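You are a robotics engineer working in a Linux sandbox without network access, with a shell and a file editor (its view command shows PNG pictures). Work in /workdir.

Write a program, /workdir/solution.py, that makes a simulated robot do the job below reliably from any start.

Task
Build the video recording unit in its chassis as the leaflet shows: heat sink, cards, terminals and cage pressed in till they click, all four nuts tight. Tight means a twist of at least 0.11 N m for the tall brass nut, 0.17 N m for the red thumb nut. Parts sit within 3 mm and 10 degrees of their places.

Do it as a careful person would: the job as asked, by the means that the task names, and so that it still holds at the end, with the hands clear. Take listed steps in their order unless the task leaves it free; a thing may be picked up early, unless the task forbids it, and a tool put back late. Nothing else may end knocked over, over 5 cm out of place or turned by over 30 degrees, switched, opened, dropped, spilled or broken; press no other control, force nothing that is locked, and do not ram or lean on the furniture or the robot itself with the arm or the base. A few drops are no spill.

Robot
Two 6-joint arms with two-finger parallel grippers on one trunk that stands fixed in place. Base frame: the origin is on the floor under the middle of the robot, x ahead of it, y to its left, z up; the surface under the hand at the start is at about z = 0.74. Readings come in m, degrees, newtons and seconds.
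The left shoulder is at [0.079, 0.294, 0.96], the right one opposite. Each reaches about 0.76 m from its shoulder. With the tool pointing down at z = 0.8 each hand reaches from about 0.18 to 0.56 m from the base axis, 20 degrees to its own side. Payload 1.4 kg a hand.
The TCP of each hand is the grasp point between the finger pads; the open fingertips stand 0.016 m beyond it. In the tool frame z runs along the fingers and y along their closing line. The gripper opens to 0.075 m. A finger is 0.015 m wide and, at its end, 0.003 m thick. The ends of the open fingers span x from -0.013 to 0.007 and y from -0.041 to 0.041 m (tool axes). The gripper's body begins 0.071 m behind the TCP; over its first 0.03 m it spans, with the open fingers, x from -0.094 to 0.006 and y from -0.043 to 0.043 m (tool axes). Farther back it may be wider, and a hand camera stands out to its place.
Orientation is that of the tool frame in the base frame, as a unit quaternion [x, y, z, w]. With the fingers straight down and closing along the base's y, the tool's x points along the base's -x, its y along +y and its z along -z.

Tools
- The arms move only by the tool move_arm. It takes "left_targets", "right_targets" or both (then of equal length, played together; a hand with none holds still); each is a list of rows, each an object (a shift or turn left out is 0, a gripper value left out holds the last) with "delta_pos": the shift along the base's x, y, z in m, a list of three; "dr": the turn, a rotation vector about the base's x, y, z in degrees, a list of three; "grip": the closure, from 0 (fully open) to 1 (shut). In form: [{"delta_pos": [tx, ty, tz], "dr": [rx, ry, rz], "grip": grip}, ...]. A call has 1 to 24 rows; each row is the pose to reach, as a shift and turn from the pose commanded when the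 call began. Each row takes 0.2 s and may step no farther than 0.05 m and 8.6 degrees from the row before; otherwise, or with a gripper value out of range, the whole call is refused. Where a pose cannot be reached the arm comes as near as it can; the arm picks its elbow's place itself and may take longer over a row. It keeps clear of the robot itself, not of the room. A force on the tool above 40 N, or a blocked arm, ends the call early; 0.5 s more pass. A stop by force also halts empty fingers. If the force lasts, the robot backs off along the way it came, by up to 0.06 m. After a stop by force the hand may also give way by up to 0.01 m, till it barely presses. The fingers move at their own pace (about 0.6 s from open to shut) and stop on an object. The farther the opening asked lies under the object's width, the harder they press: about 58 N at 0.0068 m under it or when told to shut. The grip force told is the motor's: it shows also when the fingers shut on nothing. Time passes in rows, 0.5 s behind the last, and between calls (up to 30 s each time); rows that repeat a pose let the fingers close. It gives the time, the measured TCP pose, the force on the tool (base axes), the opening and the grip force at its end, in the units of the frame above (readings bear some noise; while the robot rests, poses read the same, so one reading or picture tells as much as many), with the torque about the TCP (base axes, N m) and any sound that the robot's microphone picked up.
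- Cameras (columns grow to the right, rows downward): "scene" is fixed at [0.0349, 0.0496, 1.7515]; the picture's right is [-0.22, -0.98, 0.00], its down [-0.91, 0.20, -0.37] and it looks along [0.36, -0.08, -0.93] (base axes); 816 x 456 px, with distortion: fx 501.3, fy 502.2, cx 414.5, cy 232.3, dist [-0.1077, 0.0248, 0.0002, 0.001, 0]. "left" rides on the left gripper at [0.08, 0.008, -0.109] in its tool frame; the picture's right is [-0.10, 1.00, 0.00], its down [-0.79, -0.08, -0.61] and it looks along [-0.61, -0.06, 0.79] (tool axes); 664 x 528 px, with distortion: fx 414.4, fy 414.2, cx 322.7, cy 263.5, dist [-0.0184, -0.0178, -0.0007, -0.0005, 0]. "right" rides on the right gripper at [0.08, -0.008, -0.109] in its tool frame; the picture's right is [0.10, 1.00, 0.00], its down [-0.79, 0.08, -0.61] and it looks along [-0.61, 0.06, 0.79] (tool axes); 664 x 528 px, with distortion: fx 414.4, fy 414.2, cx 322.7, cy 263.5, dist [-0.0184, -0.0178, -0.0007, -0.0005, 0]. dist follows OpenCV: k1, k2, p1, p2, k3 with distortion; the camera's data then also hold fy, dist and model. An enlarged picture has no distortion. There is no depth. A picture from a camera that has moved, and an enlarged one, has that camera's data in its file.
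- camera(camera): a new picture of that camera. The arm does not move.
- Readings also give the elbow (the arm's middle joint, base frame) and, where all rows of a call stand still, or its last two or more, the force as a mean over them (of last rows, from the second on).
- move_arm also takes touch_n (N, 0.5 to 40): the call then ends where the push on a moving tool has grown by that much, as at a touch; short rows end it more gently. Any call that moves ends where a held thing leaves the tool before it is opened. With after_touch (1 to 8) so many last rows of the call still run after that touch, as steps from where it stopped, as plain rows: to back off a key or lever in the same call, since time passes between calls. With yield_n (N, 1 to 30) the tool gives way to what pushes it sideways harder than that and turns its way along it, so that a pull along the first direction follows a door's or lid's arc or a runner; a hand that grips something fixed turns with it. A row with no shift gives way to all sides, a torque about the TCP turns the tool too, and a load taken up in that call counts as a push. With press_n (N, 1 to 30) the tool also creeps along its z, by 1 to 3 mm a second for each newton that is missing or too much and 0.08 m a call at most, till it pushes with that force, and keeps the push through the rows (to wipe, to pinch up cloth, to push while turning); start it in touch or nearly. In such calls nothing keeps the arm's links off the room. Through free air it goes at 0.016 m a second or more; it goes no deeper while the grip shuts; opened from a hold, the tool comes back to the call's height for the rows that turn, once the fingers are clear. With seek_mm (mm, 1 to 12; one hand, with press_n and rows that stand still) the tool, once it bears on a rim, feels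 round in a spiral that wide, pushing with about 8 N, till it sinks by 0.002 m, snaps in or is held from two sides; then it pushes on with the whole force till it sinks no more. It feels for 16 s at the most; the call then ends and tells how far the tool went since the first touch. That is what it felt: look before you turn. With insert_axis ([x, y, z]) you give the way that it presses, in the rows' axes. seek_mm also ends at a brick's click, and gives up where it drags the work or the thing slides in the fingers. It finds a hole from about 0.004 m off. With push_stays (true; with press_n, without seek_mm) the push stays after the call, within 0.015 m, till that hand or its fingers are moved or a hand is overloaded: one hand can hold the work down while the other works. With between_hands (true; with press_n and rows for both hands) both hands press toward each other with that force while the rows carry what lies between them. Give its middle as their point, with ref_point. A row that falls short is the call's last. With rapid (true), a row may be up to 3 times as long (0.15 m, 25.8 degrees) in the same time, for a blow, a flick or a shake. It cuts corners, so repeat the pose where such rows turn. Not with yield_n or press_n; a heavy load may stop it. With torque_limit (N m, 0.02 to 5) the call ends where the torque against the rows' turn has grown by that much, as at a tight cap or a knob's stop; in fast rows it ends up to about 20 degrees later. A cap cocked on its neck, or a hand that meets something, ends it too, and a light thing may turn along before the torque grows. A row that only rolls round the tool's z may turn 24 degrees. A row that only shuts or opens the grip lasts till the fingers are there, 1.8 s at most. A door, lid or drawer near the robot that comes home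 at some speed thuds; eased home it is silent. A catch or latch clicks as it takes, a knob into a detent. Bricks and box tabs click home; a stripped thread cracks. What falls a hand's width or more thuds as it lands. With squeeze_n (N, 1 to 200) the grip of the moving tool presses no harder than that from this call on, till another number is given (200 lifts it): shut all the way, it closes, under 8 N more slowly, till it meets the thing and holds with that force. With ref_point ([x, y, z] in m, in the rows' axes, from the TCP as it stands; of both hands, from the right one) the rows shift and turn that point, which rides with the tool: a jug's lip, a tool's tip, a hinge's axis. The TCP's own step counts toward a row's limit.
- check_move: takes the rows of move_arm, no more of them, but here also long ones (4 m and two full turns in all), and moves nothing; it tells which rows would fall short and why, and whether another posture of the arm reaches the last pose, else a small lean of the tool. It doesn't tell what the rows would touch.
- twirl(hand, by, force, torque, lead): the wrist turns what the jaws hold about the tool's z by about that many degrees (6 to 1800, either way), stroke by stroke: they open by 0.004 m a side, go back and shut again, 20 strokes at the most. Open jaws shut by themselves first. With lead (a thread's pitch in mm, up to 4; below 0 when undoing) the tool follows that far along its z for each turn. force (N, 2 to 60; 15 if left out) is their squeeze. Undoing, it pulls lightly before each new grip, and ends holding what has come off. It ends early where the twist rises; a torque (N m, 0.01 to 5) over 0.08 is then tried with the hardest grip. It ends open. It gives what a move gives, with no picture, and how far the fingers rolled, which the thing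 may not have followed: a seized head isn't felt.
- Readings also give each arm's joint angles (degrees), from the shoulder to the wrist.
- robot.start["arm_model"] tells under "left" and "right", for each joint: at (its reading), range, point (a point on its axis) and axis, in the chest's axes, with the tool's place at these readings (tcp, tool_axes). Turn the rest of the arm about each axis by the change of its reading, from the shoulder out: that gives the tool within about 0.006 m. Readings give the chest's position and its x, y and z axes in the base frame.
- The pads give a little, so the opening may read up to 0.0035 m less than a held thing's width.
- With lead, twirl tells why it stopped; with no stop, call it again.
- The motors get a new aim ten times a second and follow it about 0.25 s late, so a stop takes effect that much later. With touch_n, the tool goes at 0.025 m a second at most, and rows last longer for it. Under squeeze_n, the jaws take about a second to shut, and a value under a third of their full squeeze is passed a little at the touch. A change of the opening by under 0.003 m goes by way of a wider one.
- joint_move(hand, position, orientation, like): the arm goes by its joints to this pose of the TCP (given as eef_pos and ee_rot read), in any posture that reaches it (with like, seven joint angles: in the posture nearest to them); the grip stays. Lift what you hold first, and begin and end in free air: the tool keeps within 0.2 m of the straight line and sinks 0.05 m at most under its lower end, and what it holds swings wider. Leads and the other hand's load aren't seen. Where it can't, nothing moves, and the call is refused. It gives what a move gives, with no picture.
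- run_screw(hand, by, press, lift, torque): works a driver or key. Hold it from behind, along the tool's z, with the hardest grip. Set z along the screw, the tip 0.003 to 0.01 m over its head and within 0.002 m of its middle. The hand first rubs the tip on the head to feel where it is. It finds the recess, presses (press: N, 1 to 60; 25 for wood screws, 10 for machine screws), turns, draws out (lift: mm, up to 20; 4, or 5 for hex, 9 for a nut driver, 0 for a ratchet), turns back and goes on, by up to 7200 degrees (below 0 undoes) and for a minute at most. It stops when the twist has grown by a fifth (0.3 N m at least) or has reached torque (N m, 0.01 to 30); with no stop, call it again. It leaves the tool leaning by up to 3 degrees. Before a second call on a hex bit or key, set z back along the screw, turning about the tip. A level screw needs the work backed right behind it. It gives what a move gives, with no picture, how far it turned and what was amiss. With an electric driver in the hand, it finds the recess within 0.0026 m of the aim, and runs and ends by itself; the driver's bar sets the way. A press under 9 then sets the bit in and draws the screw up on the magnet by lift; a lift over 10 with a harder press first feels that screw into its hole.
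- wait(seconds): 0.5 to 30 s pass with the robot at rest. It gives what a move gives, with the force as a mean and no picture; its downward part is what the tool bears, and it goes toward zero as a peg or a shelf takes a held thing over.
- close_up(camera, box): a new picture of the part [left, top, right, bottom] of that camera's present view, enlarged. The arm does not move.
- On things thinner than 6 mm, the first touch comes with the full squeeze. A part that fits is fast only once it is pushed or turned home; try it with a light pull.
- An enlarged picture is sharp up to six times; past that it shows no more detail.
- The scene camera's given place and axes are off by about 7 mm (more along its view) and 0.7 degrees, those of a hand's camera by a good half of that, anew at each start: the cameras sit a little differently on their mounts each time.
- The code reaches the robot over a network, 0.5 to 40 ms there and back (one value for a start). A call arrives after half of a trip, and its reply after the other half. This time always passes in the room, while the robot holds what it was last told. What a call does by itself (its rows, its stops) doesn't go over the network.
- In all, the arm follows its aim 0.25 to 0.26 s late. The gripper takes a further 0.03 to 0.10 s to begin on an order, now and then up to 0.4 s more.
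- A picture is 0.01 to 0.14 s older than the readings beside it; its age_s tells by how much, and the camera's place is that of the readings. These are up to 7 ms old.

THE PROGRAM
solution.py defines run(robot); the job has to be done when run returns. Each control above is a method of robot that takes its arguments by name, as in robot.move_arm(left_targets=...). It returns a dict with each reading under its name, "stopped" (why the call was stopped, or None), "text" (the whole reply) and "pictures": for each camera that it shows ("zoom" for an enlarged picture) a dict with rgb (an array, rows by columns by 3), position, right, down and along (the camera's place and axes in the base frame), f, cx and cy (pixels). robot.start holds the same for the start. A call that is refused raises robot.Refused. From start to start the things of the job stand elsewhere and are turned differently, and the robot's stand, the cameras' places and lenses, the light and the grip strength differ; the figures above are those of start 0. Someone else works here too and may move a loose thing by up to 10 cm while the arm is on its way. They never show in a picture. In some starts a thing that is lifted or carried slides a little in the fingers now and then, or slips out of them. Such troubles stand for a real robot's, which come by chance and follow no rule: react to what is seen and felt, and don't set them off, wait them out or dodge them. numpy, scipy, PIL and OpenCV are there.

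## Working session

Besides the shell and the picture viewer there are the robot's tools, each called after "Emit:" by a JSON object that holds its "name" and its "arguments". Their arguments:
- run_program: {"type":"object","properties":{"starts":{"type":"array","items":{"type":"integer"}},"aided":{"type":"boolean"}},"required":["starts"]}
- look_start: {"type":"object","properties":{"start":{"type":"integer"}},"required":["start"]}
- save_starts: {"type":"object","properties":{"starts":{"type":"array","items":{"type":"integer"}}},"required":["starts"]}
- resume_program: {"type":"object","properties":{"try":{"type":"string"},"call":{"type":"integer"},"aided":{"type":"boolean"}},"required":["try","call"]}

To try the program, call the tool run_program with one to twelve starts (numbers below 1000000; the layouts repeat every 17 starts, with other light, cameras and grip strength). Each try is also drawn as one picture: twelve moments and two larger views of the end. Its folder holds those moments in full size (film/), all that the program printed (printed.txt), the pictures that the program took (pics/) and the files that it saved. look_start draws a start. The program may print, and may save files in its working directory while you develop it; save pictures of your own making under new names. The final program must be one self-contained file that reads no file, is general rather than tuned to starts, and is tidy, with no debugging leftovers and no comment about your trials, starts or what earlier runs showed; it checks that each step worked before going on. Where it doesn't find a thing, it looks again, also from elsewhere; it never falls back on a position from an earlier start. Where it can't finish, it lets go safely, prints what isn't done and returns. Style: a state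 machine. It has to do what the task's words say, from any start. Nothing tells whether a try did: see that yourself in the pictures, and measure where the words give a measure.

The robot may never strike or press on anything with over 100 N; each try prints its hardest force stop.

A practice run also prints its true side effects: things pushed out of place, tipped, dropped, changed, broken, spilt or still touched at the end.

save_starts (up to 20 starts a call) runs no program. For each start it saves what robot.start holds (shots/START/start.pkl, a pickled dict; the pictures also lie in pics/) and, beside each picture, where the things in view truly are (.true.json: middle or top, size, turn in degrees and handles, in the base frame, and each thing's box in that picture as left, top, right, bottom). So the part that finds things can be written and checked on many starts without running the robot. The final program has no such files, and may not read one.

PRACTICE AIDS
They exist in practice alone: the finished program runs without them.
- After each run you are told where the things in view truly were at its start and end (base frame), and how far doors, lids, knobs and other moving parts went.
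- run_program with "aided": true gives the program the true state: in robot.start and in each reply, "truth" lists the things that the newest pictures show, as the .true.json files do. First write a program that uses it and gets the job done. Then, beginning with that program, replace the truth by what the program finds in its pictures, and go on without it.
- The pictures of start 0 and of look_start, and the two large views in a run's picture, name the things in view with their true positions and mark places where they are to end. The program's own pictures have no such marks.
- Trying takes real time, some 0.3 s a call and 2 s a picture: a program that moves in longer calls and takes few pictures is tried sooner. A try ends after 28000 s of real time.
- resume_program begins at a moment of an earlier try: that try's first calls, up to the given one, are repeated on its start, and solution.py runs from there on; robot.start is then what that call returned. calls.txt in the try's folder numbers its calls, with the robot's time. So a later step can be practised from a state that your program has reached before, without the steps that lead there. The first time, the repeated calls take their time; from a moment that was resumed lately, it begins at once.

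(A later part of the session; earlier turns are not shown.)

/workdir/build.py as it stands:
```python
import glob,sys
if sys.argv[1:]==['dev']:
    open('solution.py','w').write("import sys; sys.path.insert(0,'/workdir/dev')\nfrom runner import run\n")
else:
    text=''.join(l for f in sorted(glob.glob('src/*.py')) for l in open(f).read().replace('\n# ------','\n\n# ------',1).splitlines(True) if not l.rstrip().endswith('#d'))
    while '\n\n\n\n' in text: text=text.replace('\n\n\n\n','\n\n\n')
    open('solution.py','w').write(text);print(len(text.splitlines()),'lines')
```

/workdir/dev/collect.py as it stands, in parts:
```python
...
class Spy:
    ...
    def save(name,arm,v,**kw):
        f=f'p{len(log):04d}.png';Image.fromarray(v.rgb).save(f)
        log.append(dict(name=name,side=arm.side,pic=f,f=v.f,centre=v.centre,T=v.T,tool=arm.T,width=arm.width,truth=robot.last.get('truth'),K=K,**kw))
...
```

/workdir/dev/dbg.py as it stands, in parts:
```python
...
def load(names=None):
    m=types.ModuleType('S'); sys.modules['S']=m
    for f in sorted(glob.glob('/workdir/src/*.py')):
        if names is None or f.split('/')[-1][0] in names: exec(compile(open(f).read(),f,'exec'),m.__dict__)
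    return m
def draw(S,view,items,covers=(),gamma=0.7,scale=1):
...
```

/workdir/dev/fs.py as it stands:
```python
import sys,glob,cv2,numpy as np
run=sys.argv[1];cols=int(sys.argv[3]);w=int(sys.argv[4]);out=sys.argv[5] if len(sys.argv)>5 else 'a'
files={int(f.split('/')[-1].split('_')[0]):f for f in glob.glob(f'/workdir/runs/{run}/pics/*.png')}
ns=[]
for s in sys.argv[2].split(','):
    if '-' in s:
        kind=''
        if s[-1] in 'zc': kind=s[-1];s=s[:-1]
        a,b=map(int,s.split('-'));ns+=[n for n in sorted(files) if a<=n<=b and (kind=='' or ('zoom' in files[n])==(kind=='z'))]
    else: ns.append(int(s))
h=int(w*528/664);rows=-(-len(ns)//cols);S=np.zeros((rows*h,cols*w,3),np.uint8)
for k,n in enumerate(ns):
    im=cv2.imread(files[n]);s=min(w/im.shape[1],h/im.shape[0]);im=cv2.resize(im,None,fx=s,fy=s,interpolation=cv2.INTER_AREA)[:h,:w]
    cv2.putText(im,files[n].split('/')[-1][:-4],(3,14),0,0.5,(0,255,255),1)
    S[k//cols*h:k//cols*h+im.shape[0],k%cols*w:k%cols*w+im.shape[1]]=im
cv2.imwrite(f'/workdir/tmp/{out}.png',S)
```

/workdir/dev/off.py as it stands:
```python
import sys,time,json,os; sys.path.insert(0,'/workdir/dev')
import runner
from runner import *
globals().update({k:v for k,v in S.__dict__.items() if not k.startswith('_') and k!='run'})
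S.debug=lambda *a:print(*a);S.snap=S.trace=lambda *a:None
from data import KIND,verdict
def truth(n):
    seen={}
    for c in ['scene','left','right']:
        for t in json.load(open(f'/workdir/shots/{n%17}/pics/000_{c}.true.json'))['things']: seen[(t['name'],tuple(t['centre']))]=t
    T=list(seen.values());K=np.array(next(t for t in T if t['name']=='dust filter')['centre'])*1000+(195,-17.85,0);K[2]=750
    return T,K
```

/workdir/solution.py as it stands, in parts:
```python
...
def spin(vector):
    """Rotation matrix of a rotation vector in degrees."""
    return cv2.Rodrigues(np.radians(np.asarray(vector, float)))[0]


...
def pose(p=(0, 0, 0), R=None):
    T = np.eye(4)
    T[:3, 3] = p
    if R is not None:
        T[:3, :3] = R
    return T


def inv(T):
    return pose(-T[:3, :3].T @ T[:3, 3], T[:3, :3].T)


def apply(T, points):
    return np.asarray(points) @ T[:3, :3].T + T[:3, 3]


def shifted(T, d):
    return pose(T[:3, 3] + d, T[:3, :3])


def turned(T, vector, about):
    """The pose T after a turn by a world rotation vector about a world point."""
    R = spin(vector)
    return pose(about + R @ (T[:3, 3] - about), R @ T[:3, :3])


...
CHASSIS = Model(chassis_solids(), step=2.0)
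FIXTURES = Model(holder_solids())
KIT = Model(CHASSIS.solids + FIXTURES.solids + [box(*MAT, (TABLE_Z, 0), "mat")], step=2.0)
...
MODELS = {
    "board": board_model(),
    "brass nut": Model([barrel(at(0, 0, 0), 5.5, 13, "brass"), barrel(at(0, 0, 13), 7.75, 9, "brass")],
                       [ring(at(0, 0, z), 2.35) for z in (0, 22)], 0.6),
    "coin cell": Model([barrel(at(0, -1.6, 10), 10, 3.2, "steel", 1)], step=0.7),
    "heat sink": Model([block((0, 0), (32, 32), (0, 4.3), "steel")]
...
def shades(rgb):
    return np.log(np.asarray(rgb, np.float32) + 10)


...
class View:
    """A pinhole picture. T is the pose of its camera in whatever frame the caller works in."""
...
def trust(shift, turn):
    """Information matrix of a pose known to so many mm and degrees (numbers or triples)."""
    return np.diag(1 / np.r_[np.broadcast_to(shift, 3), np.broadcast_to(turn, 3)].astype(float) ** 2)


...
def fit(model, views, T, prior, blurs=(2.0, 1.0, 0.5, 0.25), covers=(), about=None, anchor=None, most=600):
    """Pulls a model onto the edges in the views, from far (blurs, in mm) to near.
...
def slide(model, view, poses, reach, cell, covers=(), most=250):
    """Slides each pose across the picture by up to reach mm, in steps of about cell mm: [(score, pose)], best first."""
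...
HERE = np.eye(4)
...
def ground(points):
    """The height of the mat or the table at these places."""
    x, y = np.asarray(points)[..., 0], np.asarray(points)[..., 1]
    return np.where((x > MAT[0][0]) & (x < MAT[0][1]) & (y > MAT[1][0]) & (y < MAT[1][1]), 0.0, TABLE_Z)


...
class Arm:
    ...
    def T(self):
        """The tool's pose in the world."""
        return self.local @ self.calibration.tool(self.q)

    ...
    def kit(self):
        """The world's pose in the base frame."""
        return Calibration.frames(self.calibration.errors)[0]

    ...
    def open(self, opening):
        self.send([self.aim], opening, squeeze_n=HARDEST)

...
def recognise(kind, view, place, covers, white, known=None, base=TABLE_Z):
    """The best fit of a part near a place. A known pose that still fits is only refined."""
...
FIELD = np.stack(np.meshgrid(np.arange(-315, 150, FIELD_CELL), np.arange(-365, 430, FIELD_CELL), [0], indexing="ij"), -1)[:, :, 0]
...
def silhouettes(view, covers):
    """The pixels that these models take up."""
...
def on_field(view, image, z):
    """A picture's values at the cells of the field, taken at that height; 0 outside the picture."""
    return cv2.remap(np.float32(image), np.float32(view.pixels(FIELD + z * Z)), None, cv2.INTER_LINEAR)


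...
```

```bash
cd /workdir; cat src/c_vision.py; cat dev/pic.py; cat src/h_sight.py
```

```text
# ------------------------------------------------------------------------------------------------------ vision

EDGE_CONTRAST, EDGE_BIAS = 0.02, 0.25
DIRECTIONS = 8
HAND_SIZE, HAND_FOCUS, HAND_CENTRE = np.array([664, 528]), 414.4, np.array([322.7, 263.5])


# Each colour is a mixture: weight, then mean and spread of red less green, blue less green and brightness.
# All are logarithms, taken relative to the mat as the same camera shows it.
PALETTE = {
    "mat": [(1, 0, 0, -.02, .04, .03, .2)],
    "table": [(1, .56, -.03, .06, .04, .05, .22)],
    "wood": [(.25, .35, -.13, -.64, .14, .09, .44), (.75, .54, -.08, -.02, .04, .05, .32)],
    "green": [(.41, -.08, -.31, -.85, .14, .06, .34), (.59, -.03, -.21, 0, .06, .07, .24)],
    "pcb": [(.19, .08, .03, -.29, .13, .09, .45), (.81, -.31, -.2, -.54, .12, .06, .25)],
    "brass": [(.17, .76, -1.04, -.95, .07, .25, .29), (.44, .62, -.78, -.46, .04, .1, .34),
              (.07, .47, -.53, .46, .07, .11, .21), (.32, .25, -.89, -.96, .09, .19, .25)],
    "yellow": [(.79, .53, -.72, .14, .03, .2, .28), (.21, .67, -.86, -.86, .11, .18, .36)],
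    "red": [(.29, .99, .21, .08, .2, .03, .24), (.26, 1.13, -.05, -.93, .24, .07, .34), (.45, 1.43, .13, -.33, .1, .05, .23)],
    "teal": [(.3, -.33, .11, -1.08, .09, .06, .29), (.39, -.57, .26, -1.24, .12, .05, .33), (.31, -.21, .26, -.22, .17, .03, .28)],
    "blue": [(1, 0, .63, -.47, .13, .14, .38)],
    "steel": [(.16, .52, -.07, -.39, .06, .08, .31), (.62, .35, .2, -.13, .04, .05, .57), (.22, .14, .03, -.34, .15, .05, .3)],
    "black": [(.4, .29, .08, -1.09, .15, .09, .48), (.6, .37, .24, -.57, .03, .04, .31)],
    "white": [(1, .34, .15, .08, .06, .06, .44)],
    "label": [(.73, .31, .08, -.27, .1, .07, .29), (.13, .53, .13, -.55, .1, .21, .34), (.14, 1, .69, -.92, .1, .09, .23)]}
COLOURS = list(PALETTE)
TINT_LOW, TINT_STEP, TINT_BINS = np.float32([-1, -1.8, -2.2]), np.float32([0.04, 0.04, 0.25]), (75, 80, 14)
COLOUR_WEIGHT = 0.1


def shades(rgb):
    return np.log(np.asarray(rgb, np.float32) + 10)


@functools.cache
def odds_table():
    """For each tint and each colour: how much likelier the tint is for that colour than for the ground (-1 to 1)."""
    tints = TINT_LOW + TINT_STEP * (np.indices(TINT_BINS).reshape(3, -1).T + 0.5)
    chances = []
    for parts in map(np.array, PALETTE.values()):
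        spread = np.hypot(parts[:, 4:], (0.03, 0.03, 0.1))
        far = (((tints[:, None] - parts[:, 1:4]) / spread) ** 2).sum(2)
        chances.append((1 + far / 6) ** -4.5 @ (parts[:, 0] / spread.prod(1)))
    chances = np.array(chances).T + 0.1
    plain = chances[:, :3] @ (0.5, 0.3, 0.1) + 0.1 * chances[:, 3:].mean(1)
    return np.tanh(0.35 * np.log(chances / plain[:, None])).astype(np.float32)


def colour_odds(rgb, white):
    x = shades(rgb) - np.float32(white)
    tints = np.stack([x[..., 0] - x[..., 1], x[..., 2] - x[..., 1], x.mean(-1)], -1)
    bins = np.clip((tints - TINT_LOW) / TINT_STEP, 0, np.subtract(TINT_BINS, 1)).astype(np.int32)
    return odds_table()[np.ravel_multi_index(np.moveaxis(bins, -1, 0), TINT_BINS)]


def edge_strength(J, direction):
    """How clearly each pixel of a structure tensor lies on an edge whose normal has that angle (radians)."""
    across = J @ np.float32([np.cos(direction) ** 2, np.sin(2 * direction), np.sin(direction) ** 2])
    return across / (across + (2 * EDGE_CONTRAST) ** 2) * (across / (J[..., 0] + J[..., 2] + 1e-9)) ** 3


class View:
    """A pinhole picture. T is the pose of its camera in whatever frame the caller works in."""

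    def __init__(self, picture, T=None):
        self.rgb = picture["rgb"]
        self.f, self.centre = picture["f"], np.array([picture["cx"], picture["cy"]])
        if "dist" in picture:
            given, wanted = (np.array([[self.f, 0, self.centre[0]], [0, fy, self.centre[1]], [0, 0, 1]])
                             for fy in (picture["fy"], self.f))
            maps = cv2.initUndistortRectifyMap(given, np.asarray(picture["dist"]), None, wanted,
                                               self.rgb.shape[1::-1], cv2.CV_32FC1)
            self.rgb = cv2.remap(self.rgb, *maps, cv2.INTER_CUBIC, borderMode=cv2.BORDER_REPLICATE)
        self.size = np.array(self.rgb.shape[1::-1])
        self.told = pose(1000 * np.asarray(picture["position"]), Rotation.from_matrix(
            np.array([picture["right"], picture["down"], picture["along"]]).T).as_matrix())
        self.T = self.told if T is None else T
        self._tensors, self._planes = {}, {}

    def pixels(self, points):
        q = apply(inv(self.T), points)
        return self.centre + self.f * q[..., :2] / np.maximum(q[..., 2:], 1.0)

    def inside(self, pixels, margin=3):
        return ((pixels > margin) & (pixels < self.size - 1 - margin)).all(-1)

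    def rays(self, pixels):
        d = (np.asarray(pixels, float) - self.centre) / self.f
        return np.concatenate([d, np.ones_like(d[..., :1])], -1) @ self.T[:3, :3].T

    def on_level(self, pixels, z):
        d = self.rays(pixels)
        return self.T[:3, 3] + d * (z - self.T[2, 3]) / np.minimum(d[..., 2:], -0.05)

    def redrawn(self, R, f, size):
        """The picture as a camera in the same place would show it, with other axes, focal length and size."""
        other = copy.copy(self)
        other.T, other.f, other.size = pose(self.T[:3, 3], R), f, np.array([size, size])
        other.centre, other._tensors, other._planes = (other.size - 1) / 2, {}, {}
        source, target = (np.array([[v.f, 0, v.centre[0]], [0, v.f, v.centre[1]], [0, 0, 1]]) @ v.T[:3, :3].T
                          for v in (self, other))
        other.rgb = cv2.warpPerspective(cv2.GaussianBlur(self.rgb, (0, 0), max(0.4 * self.f / f, 0.3)),
                                        target @ np.linalg.inv(source), (size, size), borderMode=cv2.BORDER_REPLICATE)
        return other

    def smooth(self):
        return cv2.blur(self.rgb, (3, 3))

    def tensor(self, level):
        """The colour structure tensor of the picture, halved so many times."""
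        if level not in self._tensors:
            image = np.log(self.rgb.astype(np.float32) + 25)
            for _ in range(level):
                image = cv2.pyrDown(image)
            image = cv2.GaussianBlur(image, (0, 0), 0.8 if level == 0 else 0.4)
            gx, gy = (cv2.Scharr(image, cv2.CV_32F, *d, scale=1 / 32) for d in ((1, 0), (0, 1)))
            self._tensors[level] = np.dstack([(a * b).mean(2) for a, b in ((gx, gx), (gx, gy), (gy, gy))])
        return self._tensors[level]

    def edge_planes(self, level):
        """For each of some directions, how much more a pixel is an edge with that normal than its surroundings."""
        if level not in self._planes:
            planes = [edge_strength(self.tensor(level), k * np.pi / DIRECTIONS) for k in range(DIRECTIONS)]
            self._planes[level] = np.array([p - 0.5 * cv2.blur(p, (9, 9)) for p in planes])
        return self._planes[level]

    def crossings(self, pixels, normals, reach):
        """Edges met along each normal within reach pixels: their offsets and their strengths (0 to 1)."""
        level = int(np.clip(np.log2(max(reach, 1) / 6), 0, 3))
        scale = 2 ** level
        steps = np.arange(-np.ceil(reach / scale) - 1, np.ceil(reach / scale) + 1.1, 0.7)
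        grid = (pixels[:, None] / scale + steps[:, None] * normals[:, None]).astype(np.float32)
        J = cv2.remap(self.tensor(level), grid[..., 0], grid[..., 1], cv2.INTER_CUBIC)
        nx, ny = normals[:, :1], normals[:, 1:]
        across = np.maximum(J[..., 0] * nx * nx + 2 * J[..., 1] * nx * ny + J[..., 2] * ny * ny, 1e-10)
        share = np.clip(across / (np.abs(J[..., 0] + J[..., 2]) + 1e-9), 0, 1)
        g = np.log(across)
        before, here, after = g[:, :-2], g[:, 1:-1], g[:, 2:]
        strength = (across / (across + EDGE_CONTRAST ** 2) * share ** 4)[:, 1:-1]
        strength = np.where((here > before) & (here >= after), strength, 0)
        offset = steps[1:-1] + 0.35 * np.clip((after - before) / np.maximum(2 * here - before - after, 1e-6), -1, 1)
        best = np.argsort(-strength, axis=1)[:, :5]
        return scale * np.take_along_axis(offset, best, 1), np.take_along_axis(strength, best, 1)


def seen_edges(model, T, view, covers=(), most=600):
    """The model's edge points and tangents (model frame) that show in a view. covers: (model, pose) in front."""
    eye = apply(inv(T), view.T[:3, 3])
    p, t = model.outline(eye)
    sight = (p - eye) / np.linalg.norm(p - eye, axis=1, keepdims=True)
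    keep = view.inside(view.pixels(apply(T, p))) & (np.abs((sight * t).sum(1)) < 0.97)
    keep &= apply(inv(view.T) @ T, p)[:, 2] > 20
    p, t = p[keep], t[keep]
    if len(p) > 3 * most:
        pick = np.random.default_rng(0).permutation(len(p))[:3 * most]
        p, t = p[pick], t[pick]
    for other, where in [(model, T), *covers]:
        if len(p):
            local = inv(where) @ T
            keep = ~other.hides(apply(local, eye), apply(local, p), -0.12 if other is model else other.halo)
            p, t = p[keep], t[keep]
    return p, t


def image_normals(view, points, tangents):
    here = view.pixels(points)
    d = view.pixels(points + 0.1 * tangents) - here
    return here, d[:, ::-1] * (1, -1) / (np.linalg.norm(d, axis=1, keepdims=True) + 1e-12)


def pixel_rates(view, points, normals, about):
    """How far each point moves along its image normal for a shift (mm) and a turn (degrees) about a point."""
    q = apply(inv(view.T), points)
    g = view.f / q[:, 2:] * np.c_[normals, -(normals * q[:, :2]).sum(1) / q[:, 2]] @ view.T[:3, :3].T
    return np.c_[g, np.radians(np.cross(points - about, g))]


def nearest_crossing(offsets, strengths, now, sigma):
    """Soft choice among the edges met: the way still to go, and how much it counts."""
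    w = strengths * np.exp(-0.5 * ((offsets - now[:, None]) / sigma) ** 2)
    total = w.sum(1)
    return (w * offsets).sum(1) / (total + 1e-9) - now, total / (total + 0.3)


def uncrowded(pixels, cell):
    """Weights that let all the points in one cell of the picture count as one."""
    _, which, counts = np.unique(np.round(pixels / cell) @ (1, 1e4), return_inverse=True, return_counts=True)
    return 1 / counts[which]


def trust(shift, turn):
    """Information matrix of a pose known to so many mm and degrees (numbers or triples)."""
    return np.diag(1 / np.r_[np.broadcast_to(shift, 3), np.broadcast_to(turn, 3)].astype(float) ** 2)


class Fit:
    """A pose, the share of the model's edges found there, their number and the information on the pose:
    in all, and from the pictures alone."""

    def __init__(self, T, score=0.0, count=0, info=None, seen=None):
        self.T, self.score, self.count, self.info, self.seen = T, score, count, info, seen


def fit(model, views, T, prior, blurs=(2.0, 1.0, 0.5, 0.25), covers=(), about=None, anchor=None, most=600):
    """Pulls a model onto the edges in the views, from far (blurs, in mm) to near.

    prior is the information on the pose anchor (T if none), for shifts of and turns about the point about.
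    Edges may show a little outside or inside their places, so in each view the model may seem farther or nearer.
    """
    anchor = T if anchor is None else anchor
    local = model.middle if about is None else apply(inv(T), about)
    result, farther = Fit(T, info=prior), np.zeros(len(views))
    for blur in blurs:
        groups = []
        for k, view in enumerate(views):
            p, t = seen_edges(model, T, view, covers, most)
            if len(p) > 3:
                ray = (apply(T, p.mean(0)) - view.T[:3, 3]) * EDGE_BIAS / max(np.linalg.norm(p.std(0)), 6)
                world = apply(T, p) + farther[k] * ray
                pixels, normals = image_normals(view, world, t @ T[:3, :3].T)
                sigma = max(blur * view.f / np.median(apply(inv(view.T), world)[:, 2]), 0.7)
                groups.append((k, ray, p, pixels, normals, sigma, view.crossings(pixels, normals, 3 * sigma)))
        if not groups:
            return Fit(T, info=prior)
        for _ in range(5):
            centre, found = apply(T, local), []
            H = block_diag(prior, np.eye(len(views)))
            b = -H @ np.r_[centre - apply(anchor, local), spin_of(T[:3, :3] @ anchor[:3, :3].T), farther]
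            for k, ray, p, pixels, normals, sigma, (offsets, strengths) in groups:
                world = apply(T, p) + farther[k] * ray
                now = ((views[k].pixels(world) - pixels) * normals).sum(1)
                way, weight = nearest_crossing(offsets, strengths, now, sigma)
                J = pixel_rates(views[k], world, normals, centre + farther[k] * ray)
                J = np.c_[J, np.outer(J[:, :3] @ ray, np.arange(len(views)) == k)]
                w = weight / (1.5 * sigma) ** 2 * min(1.0, 150 / len(p))
                H += J.T @ (J * w[:, None])
                b += J.T @ (w * way)
                found.append((strengths * np.exp(-0.5 * ((offsets - now[:, None]) / (1.3 * sigma)) ** 2)).max(1))
            step = 1.3 * np.linalg.solve(H, b)
            T, farther = shifted(turned(T, step[3:6], centre), step[:3]), farther + step[6:]
        shares = np.concatenate([uncrowded(pixels, 2 * sigma) for _, _, _, pixels, _, sigma, _ in groups])
        info = H[:6, :6] - H[:6, 6:] @ np.linalg.solve(H[6:, 6:], H[6:, :6])
        result = Fit(T, float(np.average(np.concatenate(found), weights=shares)), len(shares), info, info - prior)
    return result


def evidence(model, found, view, covers):
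    """How much speaks for a fit: its score, weighed by the length of the edges that it explains."""
    points = apply(found.T, seen_edges(model, found.T, view, covers, 2000)[0])
    cell = max(1.5, model.radius / 30) * view.f / np.linalg.norm(apply(found.T, model.middle) - view.T[:3, 3])
    return len(np.unique(np.round(view.pixels(points) / cell), axis=0)) * (found.score - 0.3)


def slide(model, view, poses, reach, cell, covers=(), most=250):
    """Slides each pose across the picture by up to reach mm, in steps of about cell mm: [(score, pose)], best first."""
    depth = np.linalg.norm(apply(poses[0], model.middle) - view.T[:3, 3])
    level = int(np.clip(np.round(np.log2(cell * view.f / depth)), 0, 4))
    scale = 2 ** level
    r = int(np.ceil(reach * view.f / depth / scale))
    planes = np.pad(view.edge_planes(level), ((0, 0), (r + 1, r + 1), (r + 1, r + 1)))
    windows = np.lib.stride_tricks.sliding_window_view(planes, (2 * r + 1, 2 * r + 1), (1, 2))
    results = []
    for T in poses:
        p, t = seen_edges(model, T, view, covers, most)
        if len(p) < 12:
            continue
        pixels, normals = image_normals(view, apply(T, p), t @ T[:3, :3].T)
        direction = np.round(np.arctan2(normals[:, 1], normals[:, 0]) / np.pi * DIRECTIONS).astype(int) % DIRECTIONS
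        u, v = np.round(pixels / scale).astype(int).T + 1
        weight = np.bincount(direction)[direction] ** -0.4
        scores = np.tensordot((weight / weight.sum()).astype(np.float32), windows[direction, v, u], 1)
        dv, du = np.unravel_index(scores.argmax(), scores.shape)
        way = view.T[:3, :3] @ [du - r, dv - r, 0] * scale * np.median(apply(inv(view.T) @ T, p)[:, 2]) / view.f
        results.append((float(scores.max()), shifted(T, way)))
    return sorted(results, key=lambda item: -item[0])
"""Program pictures with calibrated world poses."""
import sys;sys.path.insert(0,'/workdir/dev')
from runner import *
import functools
S.debug=lambda *a:None;S.snap=lambda *a:None;S.trace=lambda *a:None
@functools.lru_cache(4)
def state(f): return restore(f)
def job_at(run,n,after=True):
    F=sorted(glob.glob(f'/workdir/runs/{run}/states/*.pkl'));N=[int(os.path.basename(f)[:4]) for f in F]
    return state(next((f for f,k in zip(F,N) if k>=n),F[-1]) if after else [f for f,k in zip(F,N) if k<=n][-1])
@functools.cache
def index(run):
    F=sorted((f for f in glob.glob(f'/workdir/runs/{run}/pics/*.json') if not os.path.basename(f).startswith('000')),key=lambda f:int(os.path.basename(f).split('_')[0]))
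    N=[int(l.split()[0]) for l in open(f'/workdir/runs/{run}/calls.txt') if l.split()[-1] in('camera','close_up')]
    assert len(F)==len(N),(len(F),len(N))
    return dict(zip(N,F))
def view_of(run,n):
    I=index(run);f=I[n];p=json.load(open(f));p['rgb']=np.array(Image.open(f[:-4]+'png').convert('RGB'))
    v=S.View(p);j=job_at(run,n);side=[s for s in [g.split('_')[-1][:-5] for k,g in I.items() if k<=n] if s!='zoom'][-1]
    a=j.arms[side];a.read=v.told@S.inv(a.told_mount);a.q=S.joints(side,a.read);a.local=S.HERE;v.T=a.T@a.mount
    return v,a,j

# ------------------------------------------------------------------------------------------- sightings of the kit

FINGER_BOX = [175, 150, 495, 404]
KIT_FOUND = 0.42


def find_kit(view):
    """The pose of the mat with the chassis in a picture of the scene camera (base frame)."""
    grid = [pose(KIT_NEAR + (x, y, 0), spin(a * Z)) for x in range(-120, 121, 60) for y in range(-150, 151, 60)
            for a in (-4, 0, 4)]
    starts = [pose(view.on_level(view.pixels(T[:3, 3]), KIT_NEAR[2]), T[:3, :3])
              for _, T in slide(KIT, view, grid, 36, 4, most=500)[:5]]
    return max((fit(KIT, [view], T, trust((20, 20, 8), (0.7, 0.7, 4)), (5, 3, 2)) for T in starts), key=lambda f: f.score)


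def measure_mount(arm):
    """Learns how the hand's camera truly sits, from the outline of the fingers at two openings."""
    eye, found = arm.told_mount[:3, 3], None
    for opening in (22, WIDEST):
        arm.open(opening)
        view = View(arm.robot.close_up(camera=arm.side, box=FINGER_BOX)["pictures"]["zoom"], arm.told_mount)
        model = finger_outlines(arm.width)
        model.middle = np.zeros(3)
        if found is None:
            starts = slide(model, view, [pose(d * arm.told_mount[:3, 2]) for d in range(-12, 13, 3)], 14, 0.6)[:4]
            found = max((fit(model, [view], T, trust(5, 0.4), (1.5, 1, 0.6, 0.4, 0.25), about=eye, anchor=HERE)
                         for _, T in starts), key=lambda f: f.score)
        else:
            found = fit(model, [view], found.T, found.info, (1, 0.6, 0.4, 0.25), about=apply(found.T, eye))
    arm.mount = inv(found.T) @ arm.told_mount
    return found.score


def register(arm, views, covers, model=KIT):
    """Corrects the arm's calibration by the fixed things in pictures taken from one pose. Gives the fit's score."""
    arm.local = HERE
    T = arm.T
    for view in views[::-1]:
        view.T = T @ arm.mount
    eye, sight, covers = view.T[:3, 3], view.T[:3, 2], [*arm.cover(), *covers]
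    doubt = arm.calibration.doubt(arm.q)
    prior = np.linalg.inv(6 * doubt)
    turn = np.sqrt(np.trace(doubt[3:, 3:]) / 3)
    shift = np.hypot(np.sqrt(np.trace(doubt[:3, :3]) / 3), 4 * turn)
    best = fit(model, views, HERE, prior, (1.6, 1, 0.6, 0.4), covers, T[:3, 3], most=300) if shift < 3 else Fit(HERE)
    if best.score < KIT_FOUND + 0.08 and (shift > 3 or best.count > 150):
        turns, depths = (step * np.arange(-n, n + 1) for step, n in ((2.5, min(int(1.8 * turn), 6)), (18, int(shift > 7))))
        poses = [shifted(turned(HERE, a * sight, eye), d * sight) for a in turns for d in depths]
        for _, start in slide(model, view, poses, np.clip(5 * shift, 28, 85), 3, covers, 200)[:4]:
            found = fit(model, views, start, prior / 6, (4, 2.5, 1.5, 1, 0.6, 0.4), covers, T[:3, 3], HERE, 300)
            best = max(best, found, key=lambda f: f.score)
            if best.score > KIT_FOUND + 0.15:
                break
    true = inv(best.T) @ T
    miss = difference(true, T)
    odd = miss @ np.linalg.solve(doubt, miss) > 60
    debug(f"  register {best.score:.2f} n{best.count} shift {shift:.1f} miss {miss.round(1)}", "ODD" * int(odd))  #d
    wild = arm.known and np.linalg.norm(miss[3:]) > 9
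    if wild or best.score < KIT_FOUND + 0.1 * odd or best.count < (250 if odd or shift > 5 else 60):
        return 0.0
    arm.calibration.learn(arm.q, true, best.seen)
    modelled = arm.calibration.tool(arm.q)
    rest = np.linalg.solve(best.seen + np.linalg.inv(UNEXPLAINED), best.seen @ difference(true, modelled))
    arm.local = shifted(turned(HERE, rest[3:], modelled[:3, 3]), rest[:3])
    for view in views:
        view.T = arm.T @ arm.mount
    return best.score


def chassis_vantage(arm, relief, earlier, rng):
    """A tool pose from which the camera sees much of the kit, with a posture unlike the earlier ones."""
    targets = rng.uniform((-70, -40, 0), (0, 70, 0), (900, 3))
    poses = vantages(arm, targets, (240, 360), rng, 48)[:150]
    poses = poses[relief.room(poses, arm.shell()) > TRANSIT_ROOM]
    if not len(poses):
        raise Trouble("no place to look at the kit from")
    q = arm.readings(poses)
    novelty = np.min([np.linalg.norm(q - other, axis=1) for other in earlier] + [np.full(len(q), 45)], 0)
    return poses[np.argmax(in_picture(arm, poses, KIT.edges()[0][::15]).mean(1) * novelty)]
```

```bash
cd /workdir; cat src/b_models.py | head -120; grep -h -A12 "== cage" runs/03[01]_*/debug.txt runs/029_*/debug.txt 2>/dev/null | grep "seen 0" | cut -c1-70 | awk '{print $4,$5,$6}' | sort | tr '\n' ';'
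```

```text
# ------------------------------------------------------------------------------------------------------ models

TABLE_Z, TABLE_FRONT = -10.0, -295.0
MAT = ((-254.3, 92.9), (-325.8, 291.5))
FLOOR_Z, BOARD_Z, PCB = 6.0, 10.0, 1.6
BOARD_AT = np.array([10.0, 35.0, BOARD_Z])
RAILS = np.array([32.0, 229.8, 7.7])
STUDS = ((30.0, -5.0), (-24.0, 75.0))
STUD_TOP = 21.0
POSTS = ((53.0, -24.5), (-53.0, -24.5))
SHOULDER_Z, POST_TOP = 82.0, 95.0
LID_Z, LID_HEIGHT = 20.0, 66.0


def at(x, y, z):
    return np.array([x, y, z], float)


def block(middle, size, z, colour, drawn=True):
    return box(span(middle[0], size[0]), span(middle[1], size[1]), z, colour, drawn)


def fence(middle, size, wall, z, colour):
    """Four plain walls of the given outer size."""
    (x, y), (a, b) = middle, size
    return [solid for s in (-0.5, 0.5) for solid in (block((x + s * (a - wall), y), (wall, b), z, colour),
                                                     block((x, y + s * (b - wall)), (a - 2 * wall, wall), z, colour))]


def chassis_solids():
    floor = (FLOOR_Z, BOARD_Z)
    solids = [block((0, 0), (125, 185), (0, FLOOR_Z), "grey")]
    solids += fence((0, 0), (130, 190), 2.5, (0, 24.5), "black") + fence((0, 0), (146, 206), 7.7, (0, 6), "wood")
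    for x, y in STUDS:
        solids += [barrel(at(x, y, FLOOR_Z), 3.8, 4, "brass"), barrel(at(x, y, BOARD_Z), 1.9, STUD_TOP - BOARD_Z - 1, "brass")]
    for x, y in POSTS:
        solids += [barrel(at(x, y, FLOOR_Z), 4.35, SHOULDER_Z - FLOOR_Z, "steel"),
                   barrel(at(x, y, SHOULDER_Z), 2.4, POST_TOP - SHOULDER_Z - 1, "steel")]
    for x, y in ((50, 79), (48, 41), (6, 35), (-30, -9), (-30, 29)):
        solids.append(barrel(at(x, y, FLOOR_Z), 3.8, floor[1] - floor[0], "black"))
    for s in (-1, 1):
        solids += [block((0, -60 + 29.1 * s), (60, 2.6), (FLOOR_Z, 15), "black"),
                   block((56.15 * s, -60), (2.6, 40), (FLOOR_Z, 15), "black")]
    solids += socket((-48, 40), (11.8, 41.7), (FLOOR_Z, 20), 2.1, 1.7, "black")
    return solids + socket((-58, 40), (4.4, 41.7), (FLOOR_Z, 19.7), 2.1, 1.7, "black")


HOLDERS = {
    "power card": ((-170, 262.8), (43.8, 3.8), 10), "terminal a": ((-170, 202.8), (8.6, 24.5), 5),
    "terminal b": ((-170, 137.8), (8.6, 24.5), 5), "coin cell": ((-170, 77.8), (21.8, 5), 10),
    "fan": ((-132, 17.8), (11.8, 41.8), 6), "filter": ((-195, 17.8), (4.8, 41.8), 14),
    "memory card": ((-75, 167.8), (3.8, 55.8), 10), "disk a": ((-160, -157.2), (101.8, 16.8), 9.5),
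    "disk b": ((-160, -222.2), (101.8, 16.8), 9.5)}


def holder_solids():
    solids = [block(RAILS + (0, y, 0), (70, 6), (0, RAILS[2]), "wood") for y in (-30, 30)]
    for middle, opening, height in HOLDERS.values():
        solids += fence(middle, np.add(opening, 9.2), 4.6, (0, height), "wood")
    return solids


def board_model():
    def slot(middle, outer, top, colour):
        return socket(middle, np.subtract(outer, 5.2), (PCB, top), 2.6, 1.5, colour)

    solids = [block((0, 0), (94, 108), (0, PCB), "pcb"), block((-4, 4), (24, 24), (PCB, 2.5), "steel"),
              block((-3, -24), (7.5, 12), (PCB, 14.7), "yellow")]
    solids += [block((x, -24), (5.25, 12), (PCB, 14.7), "black") for x in (-9.375, 3.375)]
    solids += slot((-38, -8), (8.4, 60.4), 8.7, "white") + slot((10, 42), (48.4, 8.4), 8.6, "black")
    solids += slot((-16, -40), (26, 9), 8.7, "black") + slot((-4, 4), (38.2, 38.2), 4.6, "black")
    solids += slot((36, 22), (11.3, 27.4), 7.4, "green") + slot((36, -10), (11.3, 27.4), 7.4, "green")
    chips = ((41, 46, 6, 6), (39, -42, 8, 10), (22, 12, 6, 10), (22, -6, 6, 8), (16, -22, 6, 8), (16, 29.5, 10, 7),
             (0, 29.5, 6, 7), (-16, 29.5, 8, 7), (-28, -0.5, 4, 19), (-38, -46, 10, 6))
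    solids += [block(c[:2], c[2:], (PCB, 2.05), "black") for c in chips]
    return Model(solids, [ring(at(x, y, BOARD_Z + PCB) - BOARD_AT, r) for x, y in STUDS for r in (2.6, 5.1)])


def terminal_model():
    places = 4.52 * np.arange(-2, 3)
    return Model([block((0, 0), (9.85, 23.8), (6, 18.1), "green"), block((0, 0), (6, 22), (0, 6), "green")],
                 [ring(at(0, y, 18.2), 1.5, 2, 16) for y in places]
                 + [patch(x, span(y, 2.8), (8.2, 12.2)) for y in places for x in (-5, 5)], 0.6,
                 paints=[barrel(at(0, y, 17.5), 1.5, 1, "steel") for y in places]
                 + [block((0, y), (11, 2.8), (8.2, 12.2), "black") for y in places])


def cage_model():
    solids = [block((0, 0), (108, 54), (0, 2.3), "teal"), block((0, 0), (44, 3.8), (2.3, 40), "teal")]
    return Model(solids + [s for y in (-16, 16) for s in socket((0, y), (102.2, 16.6), (2.3, 22), 2.8, 1.5, "teal")])


def lid_model():
    under, plate = SHOULDER_Z - LID_Z, LID_HEIGHT + 4
    solids = fence((0, 0), (137, 197), 2, (0, under), "black")
    solids += [block((0, 0), (137, 197), (under, LID_HEIGHT), "black"), block((0, 0), (28, 89.6), (LID_HEIGHT, plate), "steel")]
    solids += [block((6.3 * k, 0), (2.8, 89.6), (plate, 83), "steel") for k in range(-2, 3)]
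    return Model(solids, [ring(at(x, y, LID_HEIGHT), 3.1) for x, y in POSTS], 2.0)


CHASSIS = Model(chassis_solids(), step=2.0)
FIXTURES = Model(holder_solids())
KIT = Model(CHASSIS.solids + FIXTURES.solids + [box(*MAT, (TABLE_Z, 0), "mat")], step=2.0)
SURROUNDINGS = Model([box((-30, 300), (318, 700), (TABLE_Z, 31), "tray"), box((-10, 280), (345, 700), (31, 55), "cloth"),
                      box((-272, 25), (-700, -362), (TABLE_Z, 31), "tray"), box((-255, 10), (-700, -385), (31, 55), "cloth"),
                      box((25, 400), (-700, -338), (TABLE_Z, 30), "cloth"),
                      Solid([(x, y, z) for x, z in ((117, TABLE_Z), (218, 260), (290, 260), (320, TABLE_Z)) for y in (-235, 196)], "paper")])
TRUNK = Model([box((-200, 152), (-380, 380), (500, 855), "trunk")]
              + [barrel(at(60, y, 500), 78, 530, "trunk") for y in (-300, 300)])
TRUNK_EDGE = (165.0, 862.0)
TRUNK_SEEN = Model([box((-200, TRUNK_EDGE[0]), (-360, 360), (TRUNK_EDGE[1] - 15, TRUNK_EDGE[1]), "trunk")])
MODELS = {
    "board": board_model(),
    "brass nut": Model([barrel(at(0, 0, 0), 5.5, 13, "brass"), barrel(at(0, 0, 13), 7.75, 9, "brass")],
                       [ring(at(0, 0, z), 2.35) for z in (0, 22)], 0.6),
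    "coin cell": Model([barrel(at(0, -1.6, 10), 10, 3.2, "steel", 1)], step=0.7),
    "heat sink": Model([block((0, 0), (32, 32), (0, 4.3), "steel")]
                       + [block((0, 30 * (k / 7 - 0.5)), (32, 2), (4.3, 18.3), "steel") for k in range(8)], step=1.0),
    "power card": Model([block((0, 0), (42, 2), (0, 32), "red"), block((0, 0), (16, 10), (10.8, 28.8), "yellow")]
0.62 c0.79 s0.97;0.63 c0.89 s0.98;0.63 c0.89 s1.00;0.66 c0.85 s1.00;0.66 c0.89 s0.99;0.66 c0.90 s0.98;0.67 c0.78 s0.89;0.67 c0.87 s1.00;0.68 c0.87 s0.99;0.68 c0.89 s1.00;0.69 c0.89 s0.57;0.70 c0.88 s0.89;0.70 c0.89 s0.97;0.71 c0.86 s1.00;0.72 c0.81 s0.98;0.73 c0.89 s1.00;0.73 c0.89 s1.00;0.74 c0.87 s1.00;0.75 c0.89 s0.98;0.76 c0.79 s1.00;0.76 c0.87 s1.00;0.77 c0.90 s0.91;0.78 c0.87 s1.00;0.78 c0.88 s1.00;0.78 c0.89 s1.00;0.78 c0.90 s0.97;
```

```bash
cd /workdir; python build.py dev >/dev/null; cat > dev/raw.py <<'E'
"""Pictures of final-build runs (no states), registered on the kit."""
import sys; sys.path.insert(0,'/workdir/dev')
from off import *
from builtins import print
from dbg import draw
def files(run): return {int(f.split('/')[-1].split('_')[0]):f for f in glob.glob(f'/workdir/runs/{run}/pics/*.png') if not f.split('/')[-1].startswith('000')}
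def loadv(f):
    p=json.load(open(f[:-3]+'json'));p['rgb']=np.array(Image.open(f).convert('RGB'));return View(p)
def raw(run,n,model=KIT,covers=()):
    F=files(run);K=truth(int(run.split('start')[1]))[1]
    c=max(k for k in F if k<=n and 'zoom' not in F[k])
    vs=[loadv(F[c])]+([loadv(F[n])] if n!=c else [])
    for v in vs: v.T=shifted(v.told,-K)
    v=vs[0];eye,sight=v.T[:3,3],v.T[:3,2]
    poses=[shifted(turned(HERE,a*sight,eye),d*sight) for a in np.arange(-7.5,8,2.5) for d in(-18,0,18)]
    best=max((fit(model,vs,s,trust(20,5),(4,2.5,1.5,1,.6,.4),covers,eye+200*sight,HERE,300) for _,s in slide(model,v,poses,50,3,covers,200)[:6]),key=lambda f:f.score)
    for v in vs: v.T=inv(best.T)@v.T
    plain=~silhouettes(vs[0],[(FIXTURES,HERE),(CHASSIS,HERE)]);plain=(on_field(vs[0],plain,0)>.99)&(ground(FIELD)==0)
    white=np.median(shades(on_field(vs[0],vs[0].rgb,0)[plain]),0)
    return vs[-1],white,best.score,F[c].split('_')[-1][:-4]
def sheet(ims,cols,w,out='a'):
    h=int(w*528/664);rows=-(-len(ims)//cols);A=np.zeros((rows*h,cols*w,3),np.uint8)
    for k,(im,txt) in enumerate(ims):
        s=min(w/im.shape[1],h/im.shape[0]);im=cv2.resize(im,None,fx=s,fy=s,interpolation=cv2.INTER_AREA)[:h,:w].copy();cv2.putText(im,txt,(3,14),0,.5,(255,255,0),1)
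        A[k//cols*h:k//cols*h+im.shape[0],k%cols*w:k%cols*w+im.shape[1]]=im
    Image.fromarray(A).save(f'/workdir/tmp/{out}.png')
E
cat > tmp/c1.py <<'E'
import sys; sys.path.insert(0,'/workdir/dev')
from raw import *
from builtins import print
run='032_start116';T0=pose((-199,-78.2,0),spin(-23*Z+180*Z));ims=[]
for n in [741,745,749,752,755,758,762,772,782,785,794,804]:
    v,w,s,side=raw(run,n)
    f=recognise('cage',v,apply(T0,MODELS['cage'].middle),[],w,T0);g=recognise('cage',v,apply(T0,MODELS['cage'].middle),[],w)
    print(n,side,'%.2f'%s,'known %.2f c%.2f s%.2f'%(f.score,f.colour,f.shown),f.T[:3,3].round(1),f.T[2,:3].round(2),'| free %.2f c%.2f'%(g.score,g.colour),g.T[:3,3].round(1),g.T[2,:3].round(2),flush=True)
    ims.append((draw(S,v,[(MODELS['cage'],f.T)],[]),'%d %.2f'%(n,f.score)))
sheet(ims,4,380)
E
python tmp/c1.py; cp tmp/final_032.py solution.py
```

```text
741 left 0.44 known 0.86 c0.08 s1.00 [-198.9  -78.3   -0. ] [0. 0. 1.] | free 0.87 c0.08 [-198.8  -78.3   -0. ] [-0. -0.  1.]
745 left 0.33 known 0.81 c0.77 s1.00 [-202.1  -85.9   -5.6] [0.01 0.07 1.  ] | free 0.71 c0.72 [-198.4  -80.2   -0.1] [ 0.   -0.01  1.  ]
749 left 0.36 known 0.88 c0.35 s1.00 [-200.6  -79.6   -5.7] [-0.05  0.06  1.  ] | free 0.85 c0.34 [-200.7  -78.4   -3.6] [ 0.05 -0.06  1.  ]
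752 left 0.63 known 0.84 c0.84 s1.00 [-199.2  -78.3   -0. ] [0. 0. 1.] | free 0.85 c0.84 [-199.1  -78.3   -0.1] [-0. -0.  1.]
755 left 0.61 known 0.77 c0.74 s1.00 [-198.5  -78.3   -0.1] [-0.  0.  1.] | free 0.78 c0.74 [-198.6  -78.3   -0.1] [ 0. -0.  1.]
758 left 0.49 known 0.81 c0.25 s1.00 [-198.8  -78.4   -0.1] [-0. -0.  1.] | free 0.84 c0.25 [-198.9  -78.5   -0.1] [0. 0. 1.]
762 left 0.47 known 0.86 c0.42 s1.00 [-198.9  -78.    -0. ] [-0. -0.  1.] | free 0.86 c0.43 [-198.9  -78.    -0. ] [-0. -0.  1.]
772 left 0.39 known 0.82 c0.87 s1.00 [-195.3  -81.2    8.6] [-0.04  0.07  1.  ] | free 0.83 c0.87 [-194.7  -80.5   10.6] [ 0.05 -0.06  1.  ]
782 right 0.52 known 0.83 c0.84 s1.00 [-199.1  -78.2    0. ] [ 0. -0.  1.] | free 0.83 c0.84 [-199.1  -78.2    0. ] [0. 0. 1.]
785 right 0.38 known 0.83 c0.62 s1.00 [-199.2  -77.8   -0. ] [ 0. -0.  1.] | free 0.83 c0.62 [-199.2  -77.8   -0. ] [ 0. -0.  1.]
794 right 0.59 known 0.85 c0.07 s1.00 [-199.1  -78.4    0. ] [0. 0. 1.] | free 0.85 c0.07 [-199.1  -78.4    0. ] [0. 0. 1.]
804 right 0.59 known 0.86 c-0.16 s1.00 [-199.1  -78.5    0. ] [-0. -0.  1.] | free 0.86 c-0.16 [-199.1  -78.5    0. ] [-0. -0.  1.]
```

View /workdir/tmp/a.png

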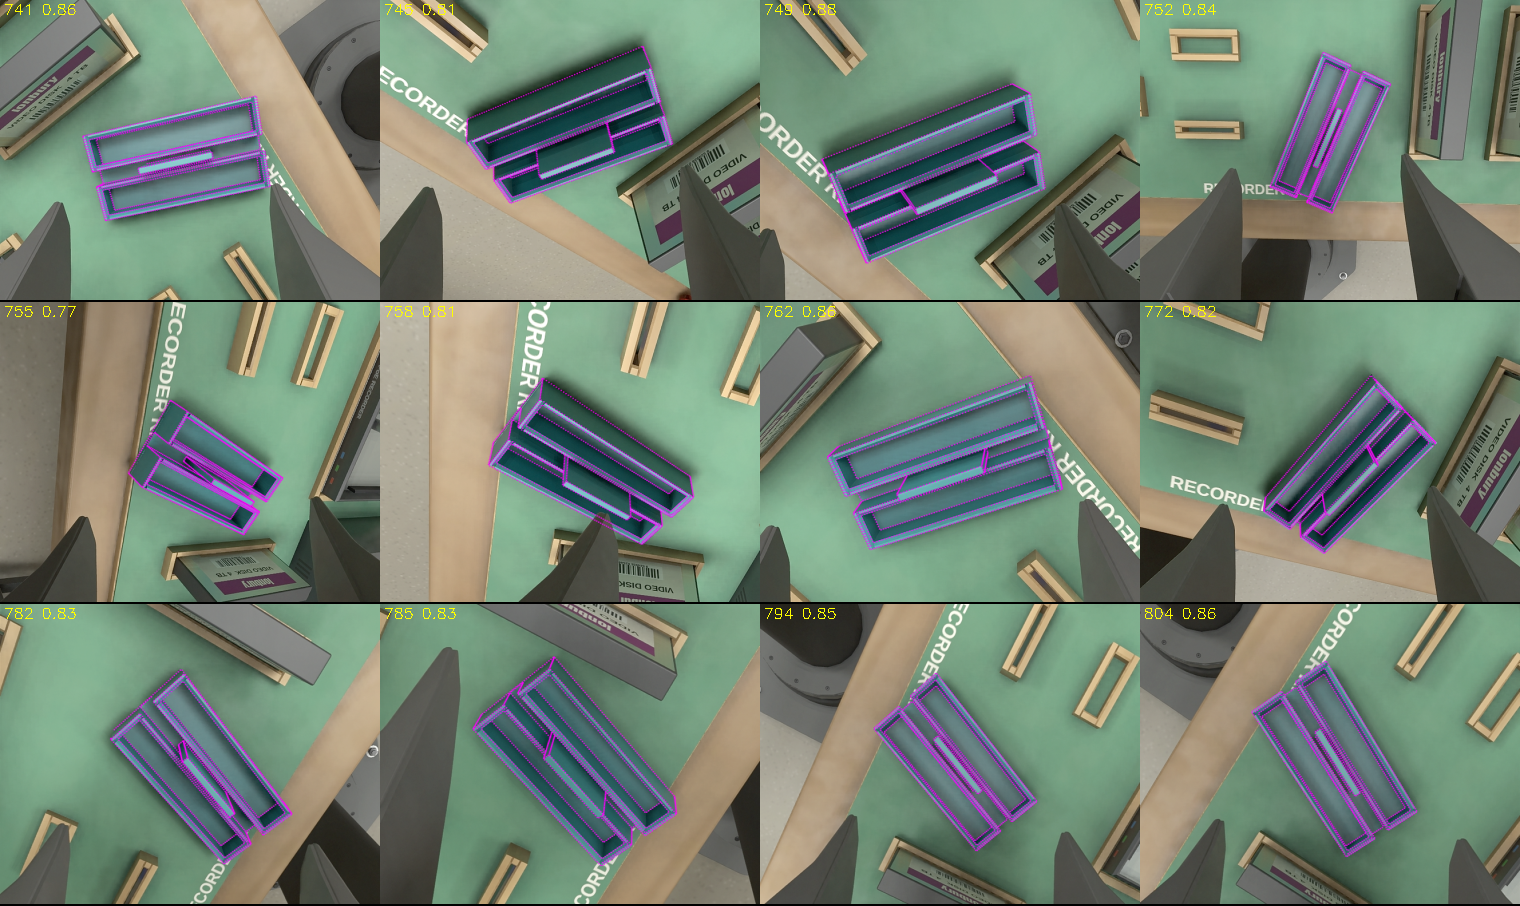

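```bash
cd /workdir; python dev/fs.py 032_start116 9-66 9 168 a; ls runs/032_start116/pics | grep png | sed 's/.png//' | tr '\n' ' ' | sed 's/_left/L/g;s/_right/R/g;s/_zoom/z/g' | cut -c1-1500
```

```text
000L 000R 000_scene 004z 006z 009L 011L 014L 015z 016z 017z 018z 019z 021z 022z 024z 025z 026z 027z 030L 031z 032z 033z 034z 035z 037z 039L 040z 041z 045L 050z 052z 055R 058R 061R 063R 064z 069L 070z 083L 084z 089L 090z 097L 098z 106L 107z 111R 112z 123R 124z 126R 127z 132R 133z 146R 147z 153L 154z 335L 336z 340L 341z 344L 345z 355L 356z 363L 364z 375L 376z 378L 379z 458L 459z 464R 465z 475R 476z 478R 479z 484R 485z 492R 493z 496L 497z 500L 501z 510L 511z 524L 525z 534L 535z 538L 539z 546L 547z 555L 556z 561L 562z 566L 567z 585L 586z 595L 596z 601L 602z 606L 607z 629R 630z 639R 640z 642R 643z 656L 657z 665L 666z 679L 680z 690L 691z 697L 698z 705L 706z 709L 710z 720L 721z 723L 724z 729L 730z 737L 738z 740L 741z 744L 745z 748L 749z 751L 752z 754L 755z 757L 758z 761L 762z 764L 765z 767L 768z 771L 772z 777R 779R 781R 782z 784R 785z 787R 788z 790R 791z 793R 794z 796R 797z 799R 800z 803R 804z 806R 807z 809R 810z 812R 813z 815R 816z 818R 819z 822L 823z 825L 828L 829z 831L 832z 834L 835z 837L 838z 840L 841z 844L 845z 849L 850z 852L 853z 856L 857z 860L 861z 
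```

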